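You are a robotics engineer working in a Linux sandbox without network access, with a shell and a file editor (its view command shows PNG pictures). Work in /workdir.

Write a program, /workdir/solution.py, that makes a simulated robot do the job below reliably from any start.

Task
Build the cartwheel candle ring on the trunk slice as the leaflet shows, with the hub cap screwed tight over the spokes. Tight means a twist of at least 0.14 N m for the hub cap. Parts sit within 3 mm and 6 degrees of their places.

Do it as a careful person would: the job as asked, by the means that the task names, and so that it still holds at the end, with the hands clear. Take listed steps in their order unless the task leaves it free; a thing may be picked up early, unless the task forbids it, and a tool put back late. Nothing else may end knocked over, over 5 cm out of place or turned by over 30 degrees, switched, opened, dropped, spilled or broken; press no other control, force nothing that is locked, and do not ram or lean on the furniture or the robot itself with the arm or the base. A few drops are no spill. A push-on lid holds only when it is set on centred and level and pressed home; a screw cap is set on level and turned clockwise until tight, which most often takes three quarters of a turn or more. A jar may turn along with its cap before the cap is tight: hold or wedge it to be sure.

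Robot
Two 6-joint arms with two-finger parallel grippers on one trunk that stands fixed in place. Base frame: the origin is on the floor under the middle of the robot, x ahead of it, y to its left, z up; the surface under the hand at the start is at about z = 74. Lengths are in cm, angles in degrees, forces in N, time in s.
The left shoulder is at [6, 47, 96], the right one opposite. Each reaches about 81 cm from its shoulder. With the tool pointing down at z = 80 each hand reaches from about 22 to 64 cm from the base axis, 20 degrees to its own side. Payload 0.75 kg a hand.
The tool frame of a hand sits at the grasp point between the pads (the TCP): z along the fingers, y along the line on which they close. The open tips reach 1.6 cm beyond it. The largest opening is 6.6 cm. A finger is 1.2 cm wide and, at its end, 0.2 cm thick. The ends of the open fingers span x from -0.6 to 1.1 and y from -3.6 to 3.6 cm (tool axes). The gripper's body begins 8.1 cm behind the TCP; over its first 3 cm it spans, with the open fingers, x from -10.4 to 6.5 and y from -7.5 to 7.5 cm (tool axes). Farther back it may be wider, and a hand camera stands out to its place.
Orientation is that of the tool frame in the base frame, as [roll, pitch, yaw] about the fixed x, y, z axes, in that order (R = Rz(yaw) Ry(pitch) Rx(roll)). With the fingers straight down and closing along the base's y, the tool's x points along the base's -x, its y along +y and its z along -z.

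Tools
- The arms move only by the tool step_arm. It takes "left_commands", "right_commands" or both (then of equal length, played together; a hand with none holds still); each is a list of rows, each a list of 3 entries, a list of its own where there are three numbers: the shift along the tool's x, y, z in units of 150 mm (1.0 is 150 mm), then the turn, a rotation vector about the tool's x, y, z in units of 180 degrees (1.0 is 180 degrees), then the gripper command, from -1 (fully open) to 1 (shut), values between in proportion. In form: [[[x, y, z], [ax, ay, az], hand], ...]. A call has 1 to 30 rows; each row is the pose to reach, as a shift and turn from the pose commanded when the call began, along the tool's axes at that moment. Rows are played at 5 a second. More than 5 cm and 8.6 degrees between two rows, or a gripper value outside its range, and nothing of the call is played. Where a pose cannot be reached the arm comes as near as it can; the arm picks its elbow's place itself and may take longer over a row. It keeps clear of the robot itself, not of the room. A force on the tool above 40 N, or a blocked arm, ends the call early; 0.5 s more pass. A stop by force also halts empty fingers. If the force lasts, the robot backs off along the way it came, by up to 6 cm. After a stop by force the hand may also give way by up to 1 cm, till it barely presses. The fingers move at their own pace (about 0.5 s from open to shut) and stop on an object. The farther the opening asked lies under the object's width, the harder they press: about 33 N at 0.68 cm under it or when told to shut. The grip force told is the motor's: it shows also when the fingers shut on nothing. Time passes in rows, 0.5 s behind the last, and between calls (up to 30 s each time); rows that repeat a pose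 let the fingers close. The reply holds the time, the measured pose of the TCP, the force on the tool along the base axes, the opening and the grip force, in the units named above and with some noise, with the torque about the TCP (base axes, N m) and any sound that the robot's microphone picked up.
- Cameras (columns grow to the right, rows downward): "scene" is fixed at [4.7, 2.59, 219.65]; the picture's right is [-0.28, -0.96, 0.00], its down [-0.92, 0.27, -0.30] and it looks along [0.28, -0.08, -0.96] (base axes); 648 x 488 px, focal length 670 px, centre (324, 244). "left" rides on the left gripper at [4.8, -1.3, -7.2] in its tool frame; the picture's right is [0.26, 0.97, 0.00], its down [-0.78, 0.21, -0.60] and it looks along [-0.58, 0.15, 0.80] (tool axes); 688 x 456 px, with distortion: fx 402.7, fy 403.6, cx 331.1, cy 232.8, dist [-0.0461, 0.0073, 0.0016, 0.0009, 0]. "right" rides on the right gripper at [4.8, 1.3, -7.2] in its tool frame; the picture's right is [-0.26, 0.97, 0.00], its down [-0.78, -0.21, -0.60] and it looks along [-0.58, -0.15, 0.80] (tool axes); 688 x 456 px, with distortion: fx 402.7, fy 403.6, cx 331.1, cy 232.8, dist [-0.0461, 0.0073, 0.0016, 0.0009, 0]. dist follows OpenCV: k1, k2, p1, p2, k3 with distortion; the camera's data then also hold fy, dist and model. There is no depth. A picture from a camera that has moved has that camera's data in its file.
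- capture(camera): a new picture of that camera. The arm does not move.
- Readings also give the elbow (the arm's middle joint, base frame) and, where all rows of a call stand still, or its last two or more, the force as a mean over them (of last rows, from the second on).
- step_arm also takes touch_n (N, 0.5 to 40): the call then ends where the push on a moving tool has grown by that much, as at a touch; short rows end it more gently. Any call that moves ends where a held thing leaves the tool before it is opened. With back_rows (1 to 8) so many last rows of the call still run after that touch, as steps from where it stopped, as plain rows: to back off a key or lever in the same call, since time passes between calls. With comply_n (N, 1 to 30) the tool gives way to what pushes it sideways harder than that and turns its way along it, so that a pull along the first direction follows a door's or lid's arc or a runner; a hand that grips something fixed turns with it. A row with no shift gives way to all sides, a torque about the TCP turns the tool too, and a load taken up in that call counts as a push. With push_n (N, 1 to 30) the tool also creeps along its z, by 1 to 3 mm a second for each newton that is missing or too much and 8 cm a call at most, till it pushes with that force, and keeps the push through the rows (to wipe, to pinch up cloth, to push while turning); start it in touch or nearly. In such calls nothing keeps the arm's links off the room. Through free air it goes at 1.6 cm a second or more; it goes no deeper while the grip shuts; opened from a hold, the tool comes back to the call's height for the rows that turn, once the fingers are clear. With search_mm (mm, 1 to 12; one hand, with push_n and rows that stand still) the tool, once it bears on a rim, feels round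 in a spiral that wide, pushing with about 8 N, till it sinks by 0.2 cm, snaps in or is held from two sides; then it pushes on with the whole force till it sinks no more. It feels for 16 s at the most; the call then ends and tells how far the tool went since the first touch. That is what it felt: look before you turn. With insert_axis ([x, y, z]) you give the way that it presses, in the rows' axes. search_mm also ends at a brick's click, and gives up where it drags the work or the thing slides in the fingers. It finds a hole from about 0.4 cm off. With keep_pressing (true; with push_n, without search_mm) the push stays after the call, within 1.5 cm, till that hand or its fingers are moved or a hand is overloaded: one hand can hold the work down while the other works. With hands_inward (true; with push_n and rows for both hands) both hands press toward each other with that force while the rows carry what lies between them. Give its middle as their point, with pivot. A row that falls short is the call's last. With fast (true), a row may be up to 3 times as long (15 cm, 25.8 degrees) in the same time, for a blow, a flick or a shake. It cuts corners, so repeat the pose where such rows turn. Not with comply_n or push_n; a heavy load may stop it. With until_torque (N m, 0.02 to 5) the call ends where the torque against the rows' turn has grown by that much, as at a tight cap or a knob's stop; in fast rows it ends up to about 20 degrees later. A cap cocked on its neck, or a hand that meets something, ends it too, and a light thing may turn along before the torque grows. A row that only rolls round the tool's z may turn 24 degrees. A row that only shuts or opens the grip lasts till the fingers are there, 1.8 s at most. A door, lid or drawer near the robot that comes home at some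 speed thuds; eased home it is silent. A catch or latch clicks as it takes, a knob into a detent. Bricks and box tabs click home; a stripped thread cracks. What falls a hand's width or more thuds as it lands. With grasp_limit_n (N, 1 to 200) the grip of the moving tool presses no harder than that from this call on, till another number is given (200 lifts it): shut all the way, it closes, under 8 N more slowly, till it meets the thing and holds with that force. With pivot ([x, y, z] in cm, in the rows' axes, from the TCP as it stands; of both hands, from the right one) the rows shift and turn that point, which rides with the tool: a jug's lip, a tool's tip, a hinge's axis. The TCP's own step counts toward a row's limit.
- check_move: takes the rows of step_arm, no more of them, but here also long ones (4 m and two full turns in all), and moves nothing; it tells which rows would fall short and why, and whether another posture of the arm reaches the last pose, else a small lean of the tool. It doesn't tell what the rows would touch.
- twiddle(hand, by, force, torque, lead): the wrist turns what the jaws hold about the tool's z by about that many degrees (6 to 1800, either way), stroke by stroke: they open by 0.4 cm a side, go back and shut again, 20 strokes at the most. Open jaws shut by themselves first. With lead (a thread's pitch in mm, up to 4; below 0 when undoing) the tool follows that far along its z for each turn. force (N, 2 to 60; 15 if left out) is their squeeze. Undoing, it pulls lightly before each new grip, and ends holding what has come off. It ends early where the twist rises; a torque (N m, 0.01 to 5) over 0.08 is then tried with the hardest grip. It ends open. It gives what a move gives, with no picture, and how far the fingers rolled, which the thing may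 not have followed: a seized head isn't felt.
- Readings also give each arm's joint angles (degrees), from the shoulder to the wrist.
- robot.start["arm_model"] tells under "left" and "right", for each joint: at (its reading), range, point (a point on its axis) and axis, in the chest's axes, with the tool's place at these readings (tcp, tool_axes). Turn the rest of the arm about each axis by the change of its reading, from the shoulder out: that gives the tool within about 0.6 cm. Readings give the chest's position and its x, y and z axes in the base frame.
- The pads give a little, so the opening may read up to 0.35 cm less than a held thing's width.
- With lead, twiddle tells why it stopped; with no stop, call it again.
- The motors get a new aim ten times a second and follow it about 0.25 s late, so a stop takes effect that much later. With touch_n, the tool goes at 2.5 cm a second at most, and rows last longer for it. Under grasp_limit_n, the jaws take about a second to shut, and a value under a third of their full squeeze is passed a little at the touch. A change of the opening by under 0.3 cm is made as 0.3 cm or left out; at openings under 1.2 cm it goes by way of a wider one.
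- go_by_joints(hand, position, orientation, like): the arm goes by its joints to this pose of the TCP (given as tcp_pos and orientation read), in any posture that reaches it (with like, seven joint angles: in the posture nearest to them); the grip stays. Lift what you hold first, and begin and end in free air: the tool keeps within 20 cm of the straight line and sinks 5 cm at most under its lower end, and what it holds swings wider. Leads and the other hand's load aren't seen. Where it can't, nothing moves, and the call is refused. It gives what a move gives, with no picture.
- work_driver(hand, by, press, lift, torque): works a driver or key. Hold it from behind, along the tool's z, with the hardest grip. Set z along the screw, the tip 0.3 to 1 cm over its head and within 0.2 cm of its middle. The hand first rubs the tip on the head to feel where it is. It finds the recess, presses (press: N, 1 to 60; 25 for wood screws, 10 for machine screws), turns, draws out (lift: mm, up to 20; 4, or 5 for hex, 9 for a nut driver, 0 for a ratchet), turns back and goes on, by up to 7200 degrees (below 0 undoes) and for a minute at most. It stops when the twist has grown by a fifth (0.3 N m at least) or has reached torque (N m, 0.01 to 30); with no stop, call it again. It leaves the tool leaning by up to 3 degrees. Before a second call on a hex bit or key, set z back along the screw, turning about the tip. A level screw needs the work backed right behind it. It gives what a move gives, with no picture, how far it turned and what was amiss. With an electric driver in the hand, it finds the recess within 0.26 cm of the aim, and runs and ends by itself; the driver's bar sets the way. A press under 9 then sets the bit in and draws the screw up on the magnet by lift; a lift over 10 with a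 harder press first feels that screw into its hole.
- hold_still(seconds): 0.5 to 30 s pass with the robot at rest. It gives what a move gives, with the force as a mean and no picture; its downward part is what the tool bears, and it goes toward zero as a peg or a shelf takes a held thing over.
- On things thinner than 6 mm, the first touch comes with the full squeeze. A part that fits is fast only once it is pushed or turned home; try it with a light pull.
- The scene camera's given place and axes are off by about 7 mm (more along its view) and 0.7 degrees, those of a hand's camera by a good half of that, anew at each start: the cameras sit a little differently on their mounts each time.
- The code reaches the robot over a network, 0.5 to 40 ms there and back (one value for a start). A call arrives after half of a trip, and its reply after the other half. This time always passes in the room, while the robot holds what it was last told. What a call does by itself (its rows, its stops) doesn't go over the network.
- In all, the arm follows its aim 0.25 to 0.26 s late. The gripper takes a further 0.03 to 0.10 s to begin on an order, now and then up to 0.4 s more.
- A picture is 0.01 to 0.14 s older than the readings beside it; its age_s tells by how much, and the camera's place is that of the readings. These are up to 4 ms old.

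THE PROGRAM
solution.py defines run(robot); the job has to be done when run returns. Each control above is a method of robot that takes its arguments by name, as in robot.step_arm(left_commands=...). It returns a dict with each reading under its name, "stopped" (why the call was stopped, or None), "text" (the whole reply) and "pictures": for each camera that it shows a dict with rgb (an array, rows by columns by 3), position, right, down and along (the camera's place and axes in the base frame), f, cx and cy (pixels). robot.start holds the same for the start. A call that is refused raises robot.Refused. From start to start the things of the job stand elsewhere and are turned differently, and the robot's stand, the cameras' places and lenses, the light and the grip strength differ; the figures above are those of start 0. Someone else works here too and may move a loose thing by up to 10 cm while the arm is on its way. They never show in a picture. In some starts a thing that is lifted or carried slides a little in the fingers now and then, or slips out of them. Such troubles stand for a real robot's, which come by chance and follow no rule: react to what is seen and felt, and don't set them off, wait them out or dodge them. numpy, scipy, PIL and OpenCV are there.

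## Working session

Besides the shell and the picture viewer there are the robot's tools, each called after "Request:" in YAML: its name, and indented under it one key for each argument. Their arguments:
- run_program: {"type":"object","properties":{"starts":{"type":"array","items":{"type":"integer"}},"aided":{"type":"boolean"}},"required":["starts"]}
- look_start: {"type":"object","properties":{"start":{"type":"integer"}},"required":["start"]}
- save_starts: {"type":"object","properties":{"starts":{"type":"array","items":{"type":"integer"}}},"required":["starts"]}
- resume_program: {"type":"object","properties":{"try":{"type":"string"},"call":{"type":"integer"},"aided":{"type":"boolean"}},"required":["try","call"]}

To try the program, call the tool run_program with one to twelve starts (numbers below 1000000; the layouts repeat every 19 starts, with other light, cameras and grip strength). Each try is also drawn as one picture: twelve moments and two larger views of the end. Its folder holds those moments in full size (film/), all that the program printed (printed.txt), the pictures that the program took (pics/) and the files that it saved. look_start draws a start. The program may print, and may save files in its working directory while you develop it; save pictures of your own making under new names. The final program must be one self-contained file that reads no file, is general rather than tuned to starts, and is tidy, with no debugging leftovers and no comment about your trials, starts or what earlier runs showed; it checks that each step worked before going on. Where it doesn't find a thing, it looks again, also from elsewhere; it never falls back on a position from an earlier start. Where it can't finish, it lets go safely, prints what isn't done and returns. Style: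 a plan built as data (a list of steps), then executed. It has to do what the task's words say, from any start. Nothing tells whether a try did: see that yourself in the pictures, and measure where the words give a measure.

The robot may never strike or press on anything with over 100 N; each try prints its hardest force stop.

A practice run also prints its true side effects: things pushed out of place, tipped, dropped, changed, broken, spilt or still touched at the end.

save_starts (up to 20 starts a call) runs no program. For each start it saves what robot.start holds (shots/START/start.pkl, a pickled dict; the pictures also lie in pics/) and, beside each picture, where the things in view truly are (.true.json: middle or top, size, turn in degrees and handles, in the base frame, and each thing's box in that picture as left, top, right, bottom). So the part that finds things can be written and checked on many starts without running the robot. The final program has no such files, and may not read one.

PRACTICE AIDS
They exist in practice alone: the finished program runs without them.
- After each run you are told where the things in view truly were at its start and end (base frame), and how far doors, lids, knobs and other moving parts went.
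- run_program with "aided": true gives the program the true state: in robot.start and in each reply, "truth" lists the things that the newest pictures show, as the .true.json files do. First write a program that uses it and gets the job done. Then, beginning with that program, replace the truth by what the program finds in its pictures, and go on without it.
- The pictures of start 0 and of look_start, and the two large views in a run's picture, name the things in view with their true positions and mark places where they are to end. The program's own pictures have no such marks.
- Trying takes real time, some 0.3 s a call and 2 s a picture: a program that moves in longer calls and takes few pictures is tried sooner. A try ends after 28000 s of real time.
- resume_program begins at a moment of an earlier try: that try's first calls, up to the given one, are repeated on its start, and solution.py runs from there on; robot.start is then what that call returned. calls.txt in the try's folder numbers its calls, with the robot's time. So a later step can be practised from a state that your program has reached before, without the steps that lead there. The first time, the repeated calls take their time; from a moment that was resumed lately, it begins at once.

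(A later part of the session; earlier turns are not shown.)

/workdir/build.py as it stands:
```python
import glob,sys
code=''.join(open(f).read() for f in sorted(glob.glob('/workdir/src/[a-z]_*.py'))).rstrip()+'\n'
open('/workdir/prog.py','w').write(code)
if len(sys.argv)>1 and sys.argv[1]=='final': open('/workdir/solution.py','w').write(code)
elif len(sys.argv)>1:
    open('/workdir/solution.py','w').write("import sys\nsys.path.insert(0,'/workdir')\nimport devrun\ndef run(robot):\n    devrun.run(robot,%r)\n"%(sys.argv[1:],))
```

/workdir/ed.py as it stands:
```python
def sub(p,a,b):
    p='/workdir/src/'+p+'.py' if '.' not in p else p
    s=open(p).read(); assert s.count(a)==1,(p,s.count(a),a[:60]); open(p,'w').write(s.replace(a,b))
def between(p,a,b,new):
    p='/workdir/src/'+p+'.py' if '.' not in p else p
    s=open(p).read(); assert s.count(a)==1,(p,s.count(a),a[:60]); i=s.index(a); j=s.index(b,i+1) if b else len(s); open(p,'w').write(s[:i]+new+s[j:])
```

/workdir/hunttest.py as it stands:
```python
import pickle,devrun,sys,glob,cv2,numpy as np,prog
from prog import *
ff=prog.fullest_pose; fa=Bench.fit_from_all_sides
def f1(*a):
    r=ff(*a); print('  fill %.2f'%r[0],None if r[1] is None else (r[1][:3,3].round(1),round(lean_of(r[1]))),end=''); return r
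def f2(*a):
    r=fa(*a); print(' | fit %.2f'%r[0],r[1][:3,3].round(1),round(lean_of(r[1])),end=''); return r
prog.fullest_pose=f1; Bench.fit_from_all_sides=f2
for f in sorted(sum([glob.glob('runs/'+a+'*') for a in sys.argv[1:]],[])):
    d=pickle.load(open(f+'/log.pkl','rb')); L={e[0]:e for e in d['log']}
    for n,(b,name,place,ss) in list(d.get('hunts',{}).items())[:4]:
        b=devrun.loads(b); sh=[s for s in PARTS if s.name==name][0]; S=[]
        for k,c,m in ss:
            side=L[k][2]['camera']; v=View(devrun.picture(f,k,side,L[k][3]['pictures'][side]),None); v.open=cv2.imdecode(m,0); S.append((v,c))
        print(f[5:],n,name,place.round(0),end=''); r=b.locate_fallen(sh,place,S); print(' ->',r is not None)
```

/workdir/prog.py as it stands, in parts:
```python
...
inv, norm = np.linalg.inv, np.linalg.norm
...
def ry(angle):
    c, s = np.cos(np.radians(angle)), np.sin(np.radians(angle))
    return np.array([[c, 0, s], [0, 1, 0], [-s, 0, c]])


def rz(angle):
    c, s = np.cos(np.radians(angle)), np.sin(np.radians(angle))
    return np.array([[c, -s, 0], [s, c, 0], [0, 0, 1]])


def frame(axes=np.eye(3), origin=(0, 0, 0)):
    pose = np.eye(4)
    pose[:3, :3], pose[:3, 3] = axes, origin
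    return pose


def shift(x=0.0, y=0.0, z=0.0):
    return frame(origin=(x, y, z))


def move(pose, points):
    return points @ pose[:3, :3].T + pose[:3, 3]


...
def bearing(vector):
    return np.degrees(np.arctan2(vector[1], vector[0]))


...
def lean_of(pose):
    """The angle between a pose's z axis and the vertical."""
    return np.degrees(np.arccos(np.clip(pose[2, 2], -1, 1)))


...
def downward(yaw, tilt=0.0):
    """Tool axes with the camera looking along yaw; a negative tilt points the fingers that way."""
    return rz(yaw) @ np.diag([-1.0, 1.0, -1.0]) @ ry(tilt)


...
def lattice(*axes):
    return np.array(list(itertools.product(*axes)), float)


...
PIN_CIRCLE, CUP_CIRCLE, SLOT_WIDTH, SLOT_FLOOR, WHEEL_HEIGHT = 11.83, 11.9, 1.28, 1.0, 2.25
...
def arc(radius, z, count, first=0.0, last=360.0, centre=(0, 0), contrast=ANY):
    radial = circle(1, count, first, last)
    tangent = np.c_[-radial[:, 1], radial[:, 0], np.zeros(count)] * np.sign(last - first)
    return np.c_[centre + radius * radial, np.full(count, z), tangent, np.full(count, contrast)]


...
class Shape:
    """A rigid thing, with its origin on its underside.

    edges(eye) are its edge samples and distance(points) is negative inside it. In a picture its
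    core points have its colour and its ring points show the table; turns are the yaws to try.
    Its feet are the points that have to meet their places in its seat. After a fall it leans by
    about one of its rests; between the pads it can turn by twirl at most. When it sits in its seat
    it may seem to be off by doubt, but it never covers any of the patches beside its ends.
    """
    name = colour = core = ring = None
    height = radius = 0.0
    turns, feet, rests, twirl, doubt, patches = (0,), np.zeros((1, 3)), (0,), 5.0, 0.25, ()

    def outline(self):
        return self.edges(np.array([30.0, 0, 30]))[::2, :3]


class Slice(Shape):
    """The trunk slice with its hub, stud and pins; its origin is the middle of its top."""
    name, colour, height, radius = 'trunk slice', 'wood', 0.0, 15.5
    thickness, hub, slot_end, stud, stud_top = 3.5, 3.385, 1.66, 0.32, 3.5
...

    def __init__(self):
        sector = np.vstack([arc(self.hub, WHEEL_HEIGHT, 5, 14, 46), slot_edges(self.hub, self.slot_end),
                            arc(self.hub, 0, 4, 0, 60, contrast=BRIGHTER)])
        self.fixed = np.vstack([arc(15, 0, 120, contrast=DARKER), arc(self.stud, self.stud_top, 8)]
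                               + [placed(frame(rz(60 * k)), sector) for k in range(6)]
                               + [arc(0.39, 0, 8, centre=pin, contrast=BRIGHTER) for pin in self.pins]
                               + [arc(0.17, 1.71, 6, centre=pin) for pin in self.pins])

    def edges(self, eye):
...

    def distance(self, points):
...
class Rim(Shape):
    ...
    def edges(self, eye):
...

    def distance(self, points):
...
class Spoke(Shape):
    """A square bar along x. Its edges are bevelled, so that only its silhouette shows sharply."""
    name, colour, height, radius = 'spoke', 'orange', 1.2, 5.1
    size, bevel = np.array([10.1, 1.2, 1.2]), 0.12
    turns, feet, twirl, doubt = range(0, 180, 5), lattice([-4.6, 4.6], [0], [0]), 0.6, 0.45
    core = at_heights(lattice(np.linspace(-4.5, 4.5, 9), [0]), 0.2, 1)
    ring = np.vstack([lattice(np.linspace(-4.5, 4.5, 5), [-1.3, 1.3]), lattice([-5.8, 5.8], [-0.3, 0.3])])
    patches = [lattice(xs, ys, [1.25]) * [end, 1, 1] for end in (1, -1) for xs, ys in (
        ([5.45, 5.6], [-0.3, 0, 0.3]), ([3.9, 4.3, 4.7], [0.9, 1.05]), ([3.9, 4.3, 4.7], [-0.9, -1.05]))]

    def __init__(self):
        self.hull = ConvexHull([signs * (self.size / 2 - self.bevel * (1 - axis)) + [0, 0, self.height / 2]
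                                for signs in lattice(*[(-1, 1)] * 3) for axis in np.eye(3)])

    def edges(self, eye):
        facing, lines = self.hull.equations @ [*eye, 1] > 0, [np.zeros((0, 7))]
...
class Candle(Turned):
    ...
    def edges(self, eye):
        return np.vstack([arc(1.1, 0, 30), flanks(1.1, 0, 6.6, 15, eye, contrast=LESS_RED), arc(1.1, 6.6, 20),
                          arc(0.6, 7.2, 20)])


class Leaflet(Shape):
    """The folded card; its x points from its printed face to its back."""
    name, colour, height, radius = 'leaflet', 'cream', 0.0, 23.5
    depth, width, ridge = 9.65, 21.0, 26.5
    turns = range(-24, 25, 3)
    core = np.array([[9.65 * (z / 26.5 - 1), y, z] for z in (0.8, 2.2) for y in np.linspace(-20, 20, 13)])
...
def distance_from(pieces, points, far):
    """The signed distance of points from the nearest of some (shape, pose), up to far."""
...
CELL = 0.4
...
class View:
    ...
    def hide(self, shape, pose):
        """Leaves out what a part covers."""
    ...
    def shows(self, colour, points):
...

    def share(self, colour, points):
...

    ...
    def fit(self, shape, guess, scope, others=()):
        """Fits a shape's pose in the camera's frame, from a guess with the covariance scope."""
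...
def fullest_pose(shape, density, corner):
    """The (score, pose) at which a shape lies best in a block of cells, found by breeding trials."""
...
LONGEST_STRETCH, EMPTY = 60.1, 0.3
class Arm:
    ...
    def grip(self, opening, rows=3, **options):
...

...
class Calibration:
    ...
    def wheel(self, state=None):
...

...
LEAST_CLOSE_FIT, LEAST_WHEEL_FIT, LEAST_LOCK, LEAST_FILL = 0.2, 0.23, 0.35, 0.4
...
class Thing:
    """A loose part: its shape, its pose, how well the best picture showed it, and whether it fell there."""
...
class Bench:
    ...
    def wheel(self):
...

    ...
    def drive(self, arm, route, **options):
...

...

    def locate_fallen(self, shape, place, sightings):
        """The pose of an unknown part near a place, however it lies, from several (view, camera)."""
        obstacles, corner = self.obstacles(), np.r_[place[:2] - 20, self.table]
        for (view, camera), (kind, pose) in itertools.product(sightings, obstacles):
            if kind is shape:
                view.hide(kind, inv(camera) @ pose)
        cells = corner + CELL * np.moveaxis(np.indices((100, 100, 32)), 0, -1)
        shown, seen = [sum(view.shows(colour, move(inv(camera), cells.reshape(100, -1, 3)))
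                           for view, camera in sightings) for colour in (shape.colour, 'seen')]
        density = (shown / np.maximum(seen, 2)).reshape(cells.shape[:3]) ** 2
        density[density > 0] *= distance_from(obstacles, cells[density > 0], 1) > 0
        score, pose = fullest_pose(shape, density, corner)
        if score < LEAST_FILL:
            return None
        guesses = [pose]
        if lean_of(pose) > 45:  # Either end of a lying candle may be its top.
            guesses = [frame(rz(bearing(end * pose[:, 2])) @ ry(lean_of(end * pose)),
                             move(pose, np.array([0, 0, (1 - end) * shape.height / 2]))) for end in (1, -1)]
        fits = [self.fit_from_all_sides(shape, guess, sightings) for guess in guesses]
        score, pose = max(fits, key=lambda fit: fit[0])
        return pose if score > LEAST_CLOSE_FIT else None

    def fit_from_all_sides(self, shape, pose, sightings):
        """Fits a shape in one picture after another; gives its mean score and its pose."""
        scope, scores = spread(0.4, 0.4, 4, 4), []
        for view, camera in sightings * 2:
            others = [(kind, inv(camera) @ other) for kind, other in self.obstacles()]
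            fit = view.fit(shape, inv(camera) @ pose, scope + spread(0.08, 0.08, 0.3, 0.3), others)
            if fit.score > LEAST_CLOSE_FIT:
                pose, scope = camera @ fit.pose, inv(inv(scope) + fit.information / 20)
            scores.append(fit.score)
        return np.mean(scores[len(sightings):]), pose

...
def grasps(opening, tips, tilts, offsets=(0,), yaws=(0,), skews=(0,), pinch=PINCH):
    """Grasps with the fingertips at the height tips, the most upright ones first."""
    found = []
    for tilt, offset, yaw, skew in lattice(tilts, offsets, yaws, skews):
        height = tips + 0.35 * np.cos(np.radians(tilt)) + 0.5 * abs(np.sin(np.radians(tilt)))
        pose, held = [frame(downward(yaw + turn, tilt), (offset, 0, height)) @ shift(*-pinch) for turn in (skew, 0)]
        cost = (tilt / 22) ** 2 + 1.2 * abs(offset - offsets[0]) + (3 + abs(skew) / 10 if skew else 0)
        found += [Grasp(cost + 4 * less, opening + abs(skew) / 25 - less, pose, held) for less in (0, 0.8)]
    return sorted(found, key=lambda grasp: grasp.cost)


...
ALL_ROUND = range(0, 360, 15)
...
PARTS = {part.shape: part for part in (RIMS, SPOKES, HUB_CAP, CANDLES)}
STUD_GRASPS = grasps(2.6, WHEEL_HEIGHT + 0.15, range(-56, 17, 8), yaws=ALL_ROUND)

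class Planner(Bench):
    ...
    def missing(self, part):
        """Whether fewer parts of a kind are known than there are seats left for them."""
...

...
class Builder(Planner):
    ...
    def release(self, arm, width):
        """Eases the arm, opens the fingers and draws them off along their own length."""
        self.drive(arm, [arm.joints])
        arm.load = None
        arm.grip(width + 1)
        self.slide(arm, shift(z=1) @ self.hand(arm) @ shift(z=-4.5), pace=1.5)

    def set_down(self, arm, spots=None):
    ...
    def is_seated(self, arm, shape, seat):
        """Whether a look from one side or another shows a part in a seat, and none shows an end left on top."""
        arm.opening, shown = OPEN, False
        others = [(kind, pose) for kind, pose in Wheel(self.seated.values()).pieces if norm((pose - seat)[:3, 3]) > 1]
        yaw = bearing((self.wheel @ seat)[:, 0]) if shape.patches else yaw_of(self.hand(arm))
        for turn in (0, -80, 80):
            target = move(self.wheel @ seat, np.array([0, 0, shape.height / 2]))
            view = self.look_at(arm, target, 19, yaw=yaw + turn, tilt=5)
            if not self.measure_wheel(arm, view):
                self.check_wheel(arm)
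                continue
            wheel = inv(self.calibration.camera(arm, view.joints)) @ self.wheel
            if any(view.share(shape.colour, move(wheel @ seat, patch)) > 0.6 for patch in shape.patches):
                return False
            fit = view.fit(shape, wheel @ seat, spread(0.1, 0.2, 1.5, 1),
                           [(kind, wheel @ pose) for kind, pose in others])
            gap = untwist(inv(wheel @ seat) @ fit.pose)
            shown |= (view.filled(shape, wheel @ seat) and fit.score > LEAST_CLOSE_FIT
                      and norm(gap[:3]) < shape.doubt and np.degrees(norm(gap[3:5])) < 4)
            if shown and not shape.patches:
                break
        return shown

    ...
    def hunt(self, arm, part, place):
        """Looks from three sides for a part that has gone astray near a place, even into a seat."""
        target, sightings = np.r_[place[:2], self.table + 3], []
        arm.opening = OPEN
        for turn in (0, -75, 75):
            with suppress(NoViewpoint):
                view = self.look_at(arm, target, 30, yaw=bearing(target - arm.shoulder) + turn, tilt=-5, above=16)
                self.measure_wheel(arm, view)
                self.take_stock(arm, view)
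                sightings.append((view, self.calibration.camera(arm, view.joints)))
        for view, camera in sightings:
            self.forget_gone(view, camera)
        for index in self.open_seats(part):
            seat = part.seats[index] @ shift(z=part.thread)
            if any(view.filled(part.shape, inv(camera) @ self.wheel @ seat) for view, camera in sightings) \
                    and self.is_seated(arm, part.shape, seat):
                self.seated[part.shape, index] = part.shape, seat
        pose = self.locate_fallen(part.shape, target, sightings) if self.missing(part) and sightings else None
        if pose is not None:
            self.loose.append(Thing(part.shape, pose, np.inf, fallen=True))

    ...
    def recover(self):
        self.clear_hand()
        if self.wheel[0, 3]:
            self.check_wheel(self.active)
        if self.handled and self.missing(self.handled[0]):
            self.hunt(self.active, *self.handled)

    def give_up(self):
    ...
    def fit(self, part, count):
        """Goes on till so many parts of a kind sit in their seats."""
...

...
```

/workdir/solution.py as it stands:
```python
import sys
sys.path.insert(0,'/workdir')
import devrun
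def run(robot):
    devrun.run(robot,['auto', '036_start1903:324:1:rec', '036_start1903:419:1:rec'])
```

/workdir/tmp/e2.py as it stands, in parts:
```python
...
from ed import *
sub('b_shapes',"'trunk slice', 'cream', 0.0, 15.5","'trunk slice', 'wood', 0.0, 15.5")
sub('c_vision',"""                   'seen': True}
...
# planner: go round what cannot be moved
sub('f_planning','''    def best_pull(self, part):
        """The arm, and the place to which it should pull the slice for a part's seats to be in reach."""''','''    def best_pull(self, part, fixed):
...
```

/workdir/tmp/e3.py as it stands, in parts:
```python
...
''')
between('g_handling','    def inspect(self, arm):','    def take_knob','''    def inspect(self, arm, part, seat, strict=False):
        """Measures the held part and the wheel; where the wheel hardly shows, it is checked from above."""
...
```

```bash
cd /workdir && python3 - <<'E'
from ed import *
# propped spoke
sub('b_shapes','''    about one of its rests; between the pads it can turn by twirl at most. When it sits in its seat
    it may seem to be off by doubt, but it never covers any of the patches beside its ends.
''','''    about one of its rests; between the pads it can turn by twirl at most. When it sits in its seat
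    it may seem to be off by doubt. Its snags are poses with an end left on top of the seat, each
    with a patch of points that the part then covers.
''')
sub('b_shapes',"twirl, doubt, patches = (0,)","twirl, doubt, snags = (0,)")
between('b_shapes',"    patches = [lattice","\n    def __init__",'''    snags = [(frame(ry(-7 * end), (0.35 * end, 0, 0.6)), lattice(xs, ys, [1.25]) * [end, 1, 1]) for end in (1, -1)
             for xs, ys in (([5.45, 5.6], [-0.3, 0, 0.3]), ([3.9, 4.3, 4.7], [0.9, 1.05]),
                            ([3.9, 4.3, 4.7], [-0.9, -1.05]))]
''')
sub('g_handling','''        """Whether a look from one side or another shows a part in a seat, and none shows an end left on top."""''','''        """Whether a look from some side shows a part in a seat; one that has snagged is noted as fallen."""''')
sub('g_handling',"if shape.patches else yaw_of","if shape.snags else yaw_of")
sub('g_handling',"if shown and not shape.patches:","if shown and not shape.snags:")
sub('g_handling','''            if any(view.share(shape.colour, move(wheel @ seat, patch)) > 0.6 for patch in shape.patches):
                return False
''','''            for snag, patch in shape.snags:
                if view.share(shape.colour, move(wheel @ seat, patch)) > 0.6:
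                    self.note_fallen(shape, self.wheel @ seat @ snag)
                    return False
''')
sub('g_handling',"            self.loose.append(Thing(part.shape, pose, np.inf, fallen=True))","            self.note_fallen(part.shape, pose)")
between('e_bench',"    def locate_fallen","    def fit_from_all_sides",'''    def note_fallen(self, shape, pose):
        self.loose = [thing for thing in self.loose if norm((thing.pose - pose)[:3, 3]) > 1.5]
        self.loose.append(Thing(shape, pose, np.inf, fallen=True))

    def locate_fallen(self, shape, place, sightings):
        """The pose of an unknown part near a place, however it lies, from several (view, camera)."""
        obstacles, corner = self.obstacles(), np.r_[place[:2] - 20, self.table]
        for (view, camera), (kind, pose) in itertools.product(sightings, obstacles):
            if kind is shape:
                view.hide(kind, inv(camera) @ pose)
        cells = corner + CELL * np.moveaxis(np.indices((100, 100, 32)), 0, -1)
        shown, seen = [sum(view.shows(colour, move(inv(camera), cells.reshape(100, -1, 3)))
                           for view, camera in sightings) for colour in (shape.colour, 'seen')]
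        density = (shown / np.maximum(seen, 2)).reshape(cells.shape[:3]) ** 2
        gaps, (x, _, z) = distance_from(obstacles, cells[density > 0], 9), cells[density > 0].T
        to_rest = np.minimum(gaps, np.where(x > self.extent[0, 0] - 1, z - self.table, np.inf))
        density[density > 0] *= (gaps > 0) & (to_rest < shape.height + 2)
        found = [(0.0, None)]
        for _ in range(3):
            fill, pose = fullest_pose(shape, density, corner)
            if fill < LEAST_FILL:
                break
            fits = [self.fit_from_all_sides(shape, guess, sightings) for guess in shape.lookalikes(pose)]
            found += [(fill * score, fitted) for score, fitted in fits if score > LEAST_CLOSE_FIT]
            density[density > 0] *= shape.distance(move(inv(pose), cells[density > 0])) > 1.5
        return max(found, key=lambda fit: fit[0])[1]

''')
sub('b_shapes','''        return self.edges(np.array([30.0, 0, 30]))[::2, :3]
''','''        return self.edges(np.array([30.0, 0, 30]))[::2, :3]

    def lookalikes(self, pose):
        """The poses that its colour alone does not tell from a pose."""
        return [pose]
''')
sub('b_shapes','''                          arc(0.6, 7.2, 20)])
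''','''                          arc(0.6, 7.2, 20)])

    def lookalikes(self, pose):
        """Either end of a lying candle may be its top."""
        ends = (1, -1) if lean_of(pose) > 45 else (1,)
        return [frame(rz(bearing(end * pose[:, 2])) @ ry(lean_of(end * pose)),
                      move(pose, np.array([0, 0, (1 - end) * self.height / 2]))) for end in ends]
''')
# hunt at the wheel as well
sub('g_handling','''        if self.handled and self.missing(self.handled[0]):
            self.hunt(self.active, *self.handled)
''','''        if self.handled:
            part, place = self.handled
            for place in [place] + [self.wheel[:3, 3]] * int(norm((place - self.wheel[:3, 3])[:2]) > 10):
                if self.missing(part):
                    self.hunt(self.active, part, place)
''')
# stud
sub('g_handling','''        self.drive(arm, [arm.joints])
        arm.load = None
        arm.grip(width + 1)
        self.slide''','''        self.drive(arm, [arm.joints])
        arm.load = None
        if arm.width > EMPTY:
            arm.grip(width + 1)
        self.slide''')
sub('f_planning',"frame(downward(yaw + turn, tilt), (offset, 0, height)) @ shift(*-pinch) for turn in (skew, 0)]","frame(downward(yaw + turn, tilt), rz(yaw) @ [offset, 0, height]) @ shift(*-pinch)\n                      for turn in (skew, 0)]")
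sub('f_planning',"STUD_GRASPS = grasps(2.6, WHEEL_HEIGHT + 0.15, range(-56, 17, 8), yaws=ALL_ROUND)","""# Tilted fingers reach a little past the stud, which then stands well between the pads.
STUD_GRASPS = [grasp for tilt in range(-56, 17, 8)
               for grasp in grasps(2.6, WHEEL_HEIGHT + 0.15, [tilt], offsets=[-tilt / 80], yaws=ALL_ROUND)]""")
E
python3 build.py; awk 'length>120{print FNR": "length}' prog.py; python3 hunttest.py 037 038 035 029 | sed -E 's/array//g; s/ +/ /g' | cut -c1-260
```

```text
029_start60 567 hub cap [46. -9. 77.] fill 0.87 (([ 47.5, -13.7, 80. ]), 0) | fit 0.40 [ 47.5 -13.7 79.6] 0 fill 0.29 (([ 49.5, -15.8, 77.6]), 2) -> True
029_start62 618 candle [49. -9. 77.] fill 0.93 (([ 53.9, -17.8, 75.3]), 90) | fit 0.47 [ 53.6 -18. 75.2] 89 | fit 0.36 [ 58.1 -13.2 75.3] 91 fill 0.00 None -> True
029_start65 465 hub cap [37. -1. 77.] fill 0.80 (([35.9, -0.7, 80.6]), 24) | fit 0.37 [35.8 -0.8 80.4] 23 fill 0.39 (([37.2, 9.2, 81.7]), 46) -> True
029_start66 359 spoke [ 40. -11. 77.] fill 0.79 (([27.6, -7.4, 80.2]), 16) | fit 0.12 [27.6 -7.4 80.2] 16 fill 0.68 (([25.4, -2.1, 76.3]), 23) | fit 0.12 [25.4 -2.1 76.3] 23 fill 0.55 (([ 26.6, -10.1, 77.6]), 21) | fit 0.12 [26.7 -9.7 77.4] 21 -> False
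029_start68 310 spoke [35. -9. 77.] fill 0.85 (([36.1, -7.4, 79.7]), 1) | fit 0.38 [36.1 -7.4 79.7] 1 fill 0.72 (([23.6, -6.4, 73.8]), 1) | fit 0.24 [23.4 -6.5 73.8] 3 fill 0.68 (([27.7, -6. , 81. ]), 15) | fit 0.22 [27. -6.1 80.9] 16 -> True
029_start68 330 spoke [22. -3. 77.] fill 0.60 (([35.6, -7.2, 80.2]), 2) | fit 0.22 [36.1 -7.3 79.8] 4 fill 0.53 (([29.5, -9.6, 77.8]), 24) | fit 0.13 [29.5 -9.6 77.8] 24 fill 0.20 (([27.2, -9.3, 80.2]), 1) -> True
029_start68 548 hub cap [ 51. -41. 77.] fill 0.93 (([ 48.4, -43.5, 75.7]), 49) | fit 0.17 [ 48.2 -43.5 76.2] 45 fill 0.18 (([ 49.3, -40.9, 74.9]), 34) -> False
029_start68 572 hub cap [42. -4. 77.] fill 0.35 (([53.4, -3.4, 81.5]), 40) -> False
029_start69 435 hub cap [40. -3. 77.] fill 0.86 (([40. , -3.7, 80.8]), 25) | fit 0.48 [39.9 -3.7 80.8] 25 fill 0.31 (([50. , -3.9, 81.9]), 40) -> True
029_start69 573 candle [ 55. -15. 77.] fill 0.93 (([ 61.4, -18.1, 74.7]), 83) | fit 0.30 [ 61.4 -17.8 75. ] 89 | fit 0.47 [ 57.8 -23.9 75. ] 89 fill 0.00 None -> True
029_start72 629 candle [42. 4. 77.] fill 0.94 (([50.8, -3.9, 78.3]), 65) | fit 0.38 [50.8 -3.9 78.3] 69 | fit 0.31 [44.7 -3. 80.9] 112 fill 0.00 None -> True
029_start74 777 candle [ 48. -32. 77.] fill 0.95 (([ 45.2, -41.7, 75.2]), 95) | fit 0.56 [ 44.8 -41.5 75. ] 89 | fit 0.35 [ 50.9 -44.9 74.7] 83 fill 0.00 None -> True
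029_start78 202 spoke [42. -6. 77.] fill 0.49 (([ 52.1, -14.2, 74.2]), 1) | fit 0.51 [ 52.5 -14.5 74. ] 6 fill 0.44 (([44.8, 6. , 77.5]), 31) | fit 0.11 [44.8 6. 77.5] 31 fill 0.25 (([22.3, 4.3, 79.6]), 14) -> True
029_start78 477 candle [ 36. -11. 77.] fill 0.94 (([41.7, -7.9, 80.5]), 69) | fit 0.33 [41.7 -8. 80.6] 71 | fit 0.36 [ 36.8 -11.9 82.8] 109 fill 0.00 None -> True
035_start72 381 spoke [33. 2. 77.] fill 0.86 (([35. , 1. , 79.1]), 16) | fit 0.38 [35.1 0.7 79. ] 5 fill 0.49 (([18.9, 2.4, 74.7]), 22) | fit 0.18 [19.6 2.8 74.8] 14 fill 0.33 (([28.4, -7.8, 77.8]), 7) -> True
037_start1903 337 spoke [34. -6. 77.] fill 0.86 (([34.4, -5.4, 79.1]), 7) | fit 0.30 [34. -5.3 79.4] 16 fill 0.81 (([23.2, -4.9, 75.4]), 6) | fit 0.22 [23. -4.9 75.5] 8 fill 0.68 (([22.8, -4.9, 78.7]), 3) | fit 0.16 [22.5 -6. 79.5] 3 -> True
037_start1903 400 spoke [ 55. -30. 77.] fill 0.28 (([ 69.8, -12.8, 81.2]), 7) -> False
037_start1903 501 spoke [ 55. -30. 77.] fill 0.26 (([ 68.9, -13.4, 81. ]), 12) -> False
038_start1903 430 spoke [46. -7. 77.] fill 0.87 (([46.2, -6.8, 79.2]), 13) | fit 0.41 [45.7 -6.7 79.3] 8 fill 0.44 (([49.4, -2.7, 77.7]), 23) | fit 0.17 [49.1 -2.7 77.5] 21 fill 0.41 (([38.3, -7.6, 78.9]), 33) | fit 0.10 [38.3 -7.6 78.9] 33 -> True
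```

```bash
cd /workdir && ls && wc -l src/*.py
```

```text
__pycache__
build.py
calls.py
capan.py
cgeo.py
dev.py
devrun.py
e1.py
ed.py
err.py
err2.py
exp1.py
fetchtest.py
geo_finger.py
geo_finger2.py
geo_parts.py
geo_slice.py
halfseat.py
hooks.py
hunttest.py
kin.py
kinsim.py
lagdata.py
lagfit.py
layouts.py
loadtest.py
locktest.py
lying.py
ov.py
pics
pk1.py
prog.py
pulls.py
refit.py
rp.py
runs
seatstat.py
shots
slicetest.py
solution.py
sp1.py
sp2.py
sp3.py
sp4.py
spgeo.py
spgeo2.py
src
start0
stock2.py
stocktest.py
tile.py
tint.py
tmp
tq.py
tr.py
views.py
vis0.py
zoom.py
  118 src/a_geometry.py
  299 src/b_shapes.py
  239 src/c_vision.py
  221 src/d_arm.py
  350 src/e_bench.py
  176 src/f_planning.py
  443 src/g_handling.py
   49 src/z_run.py
 1895 total
```

```bash
cd /workdir && mkdir -p tmp/src_037pre && cp src/*.py tmp/src_037pre/ && python3 build.py && cat src/z_run.py
```

```text
# ---------------------------------------------------------------------------- the plan

Step = namedtuple('Step', 'title action arguments')
ATTEMPTS = 10


def fitting(part):
    return [Step(f'fit {part.shape.name} {count} of {len(part.seats)}', Builder.fit, (part, count))
            for count in range(1, len(part.seats) + 1)]


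PLAN = [Step('find the trunk slice', Builder.prepare, ()),
        Step('find the parts', Builder.find_parts, ()),
        *fitting(RIMS),
        *fitting(SPOKES),
        *fitting(HUB_CAP),
        Step('tighten the hub cap', Builder.tighten, ()),
        *fitting(CANDLES),
        Step('check the candles', Builder.finish, ())]


def carry_out(builder, step):
    """Tries a step till it works, putting things in order after each failure; tells whether it did."""
    for attempt in range(ATTEMPTS):
        try:
            if attempt:
                builder.recover()
            step.action(builder, *step.arguments)
            return True
        except (Failure, np.linalg.LinAlgError) as failure:
            print(f'{step.title}: {failure}')
            if isinstance(failure, Hopeless):
                break
    return False


def execute(builder, plan):
    for index, step in enumerate(plan):
        if not carry_out(builder, step):
            builder.give_up()
            print('not done:', ', '.join(step.title for step in plan[index:]))
            return
    print('the candle ring is built')


def run(robot):
    execute(Builder(robot), PLAN)
```

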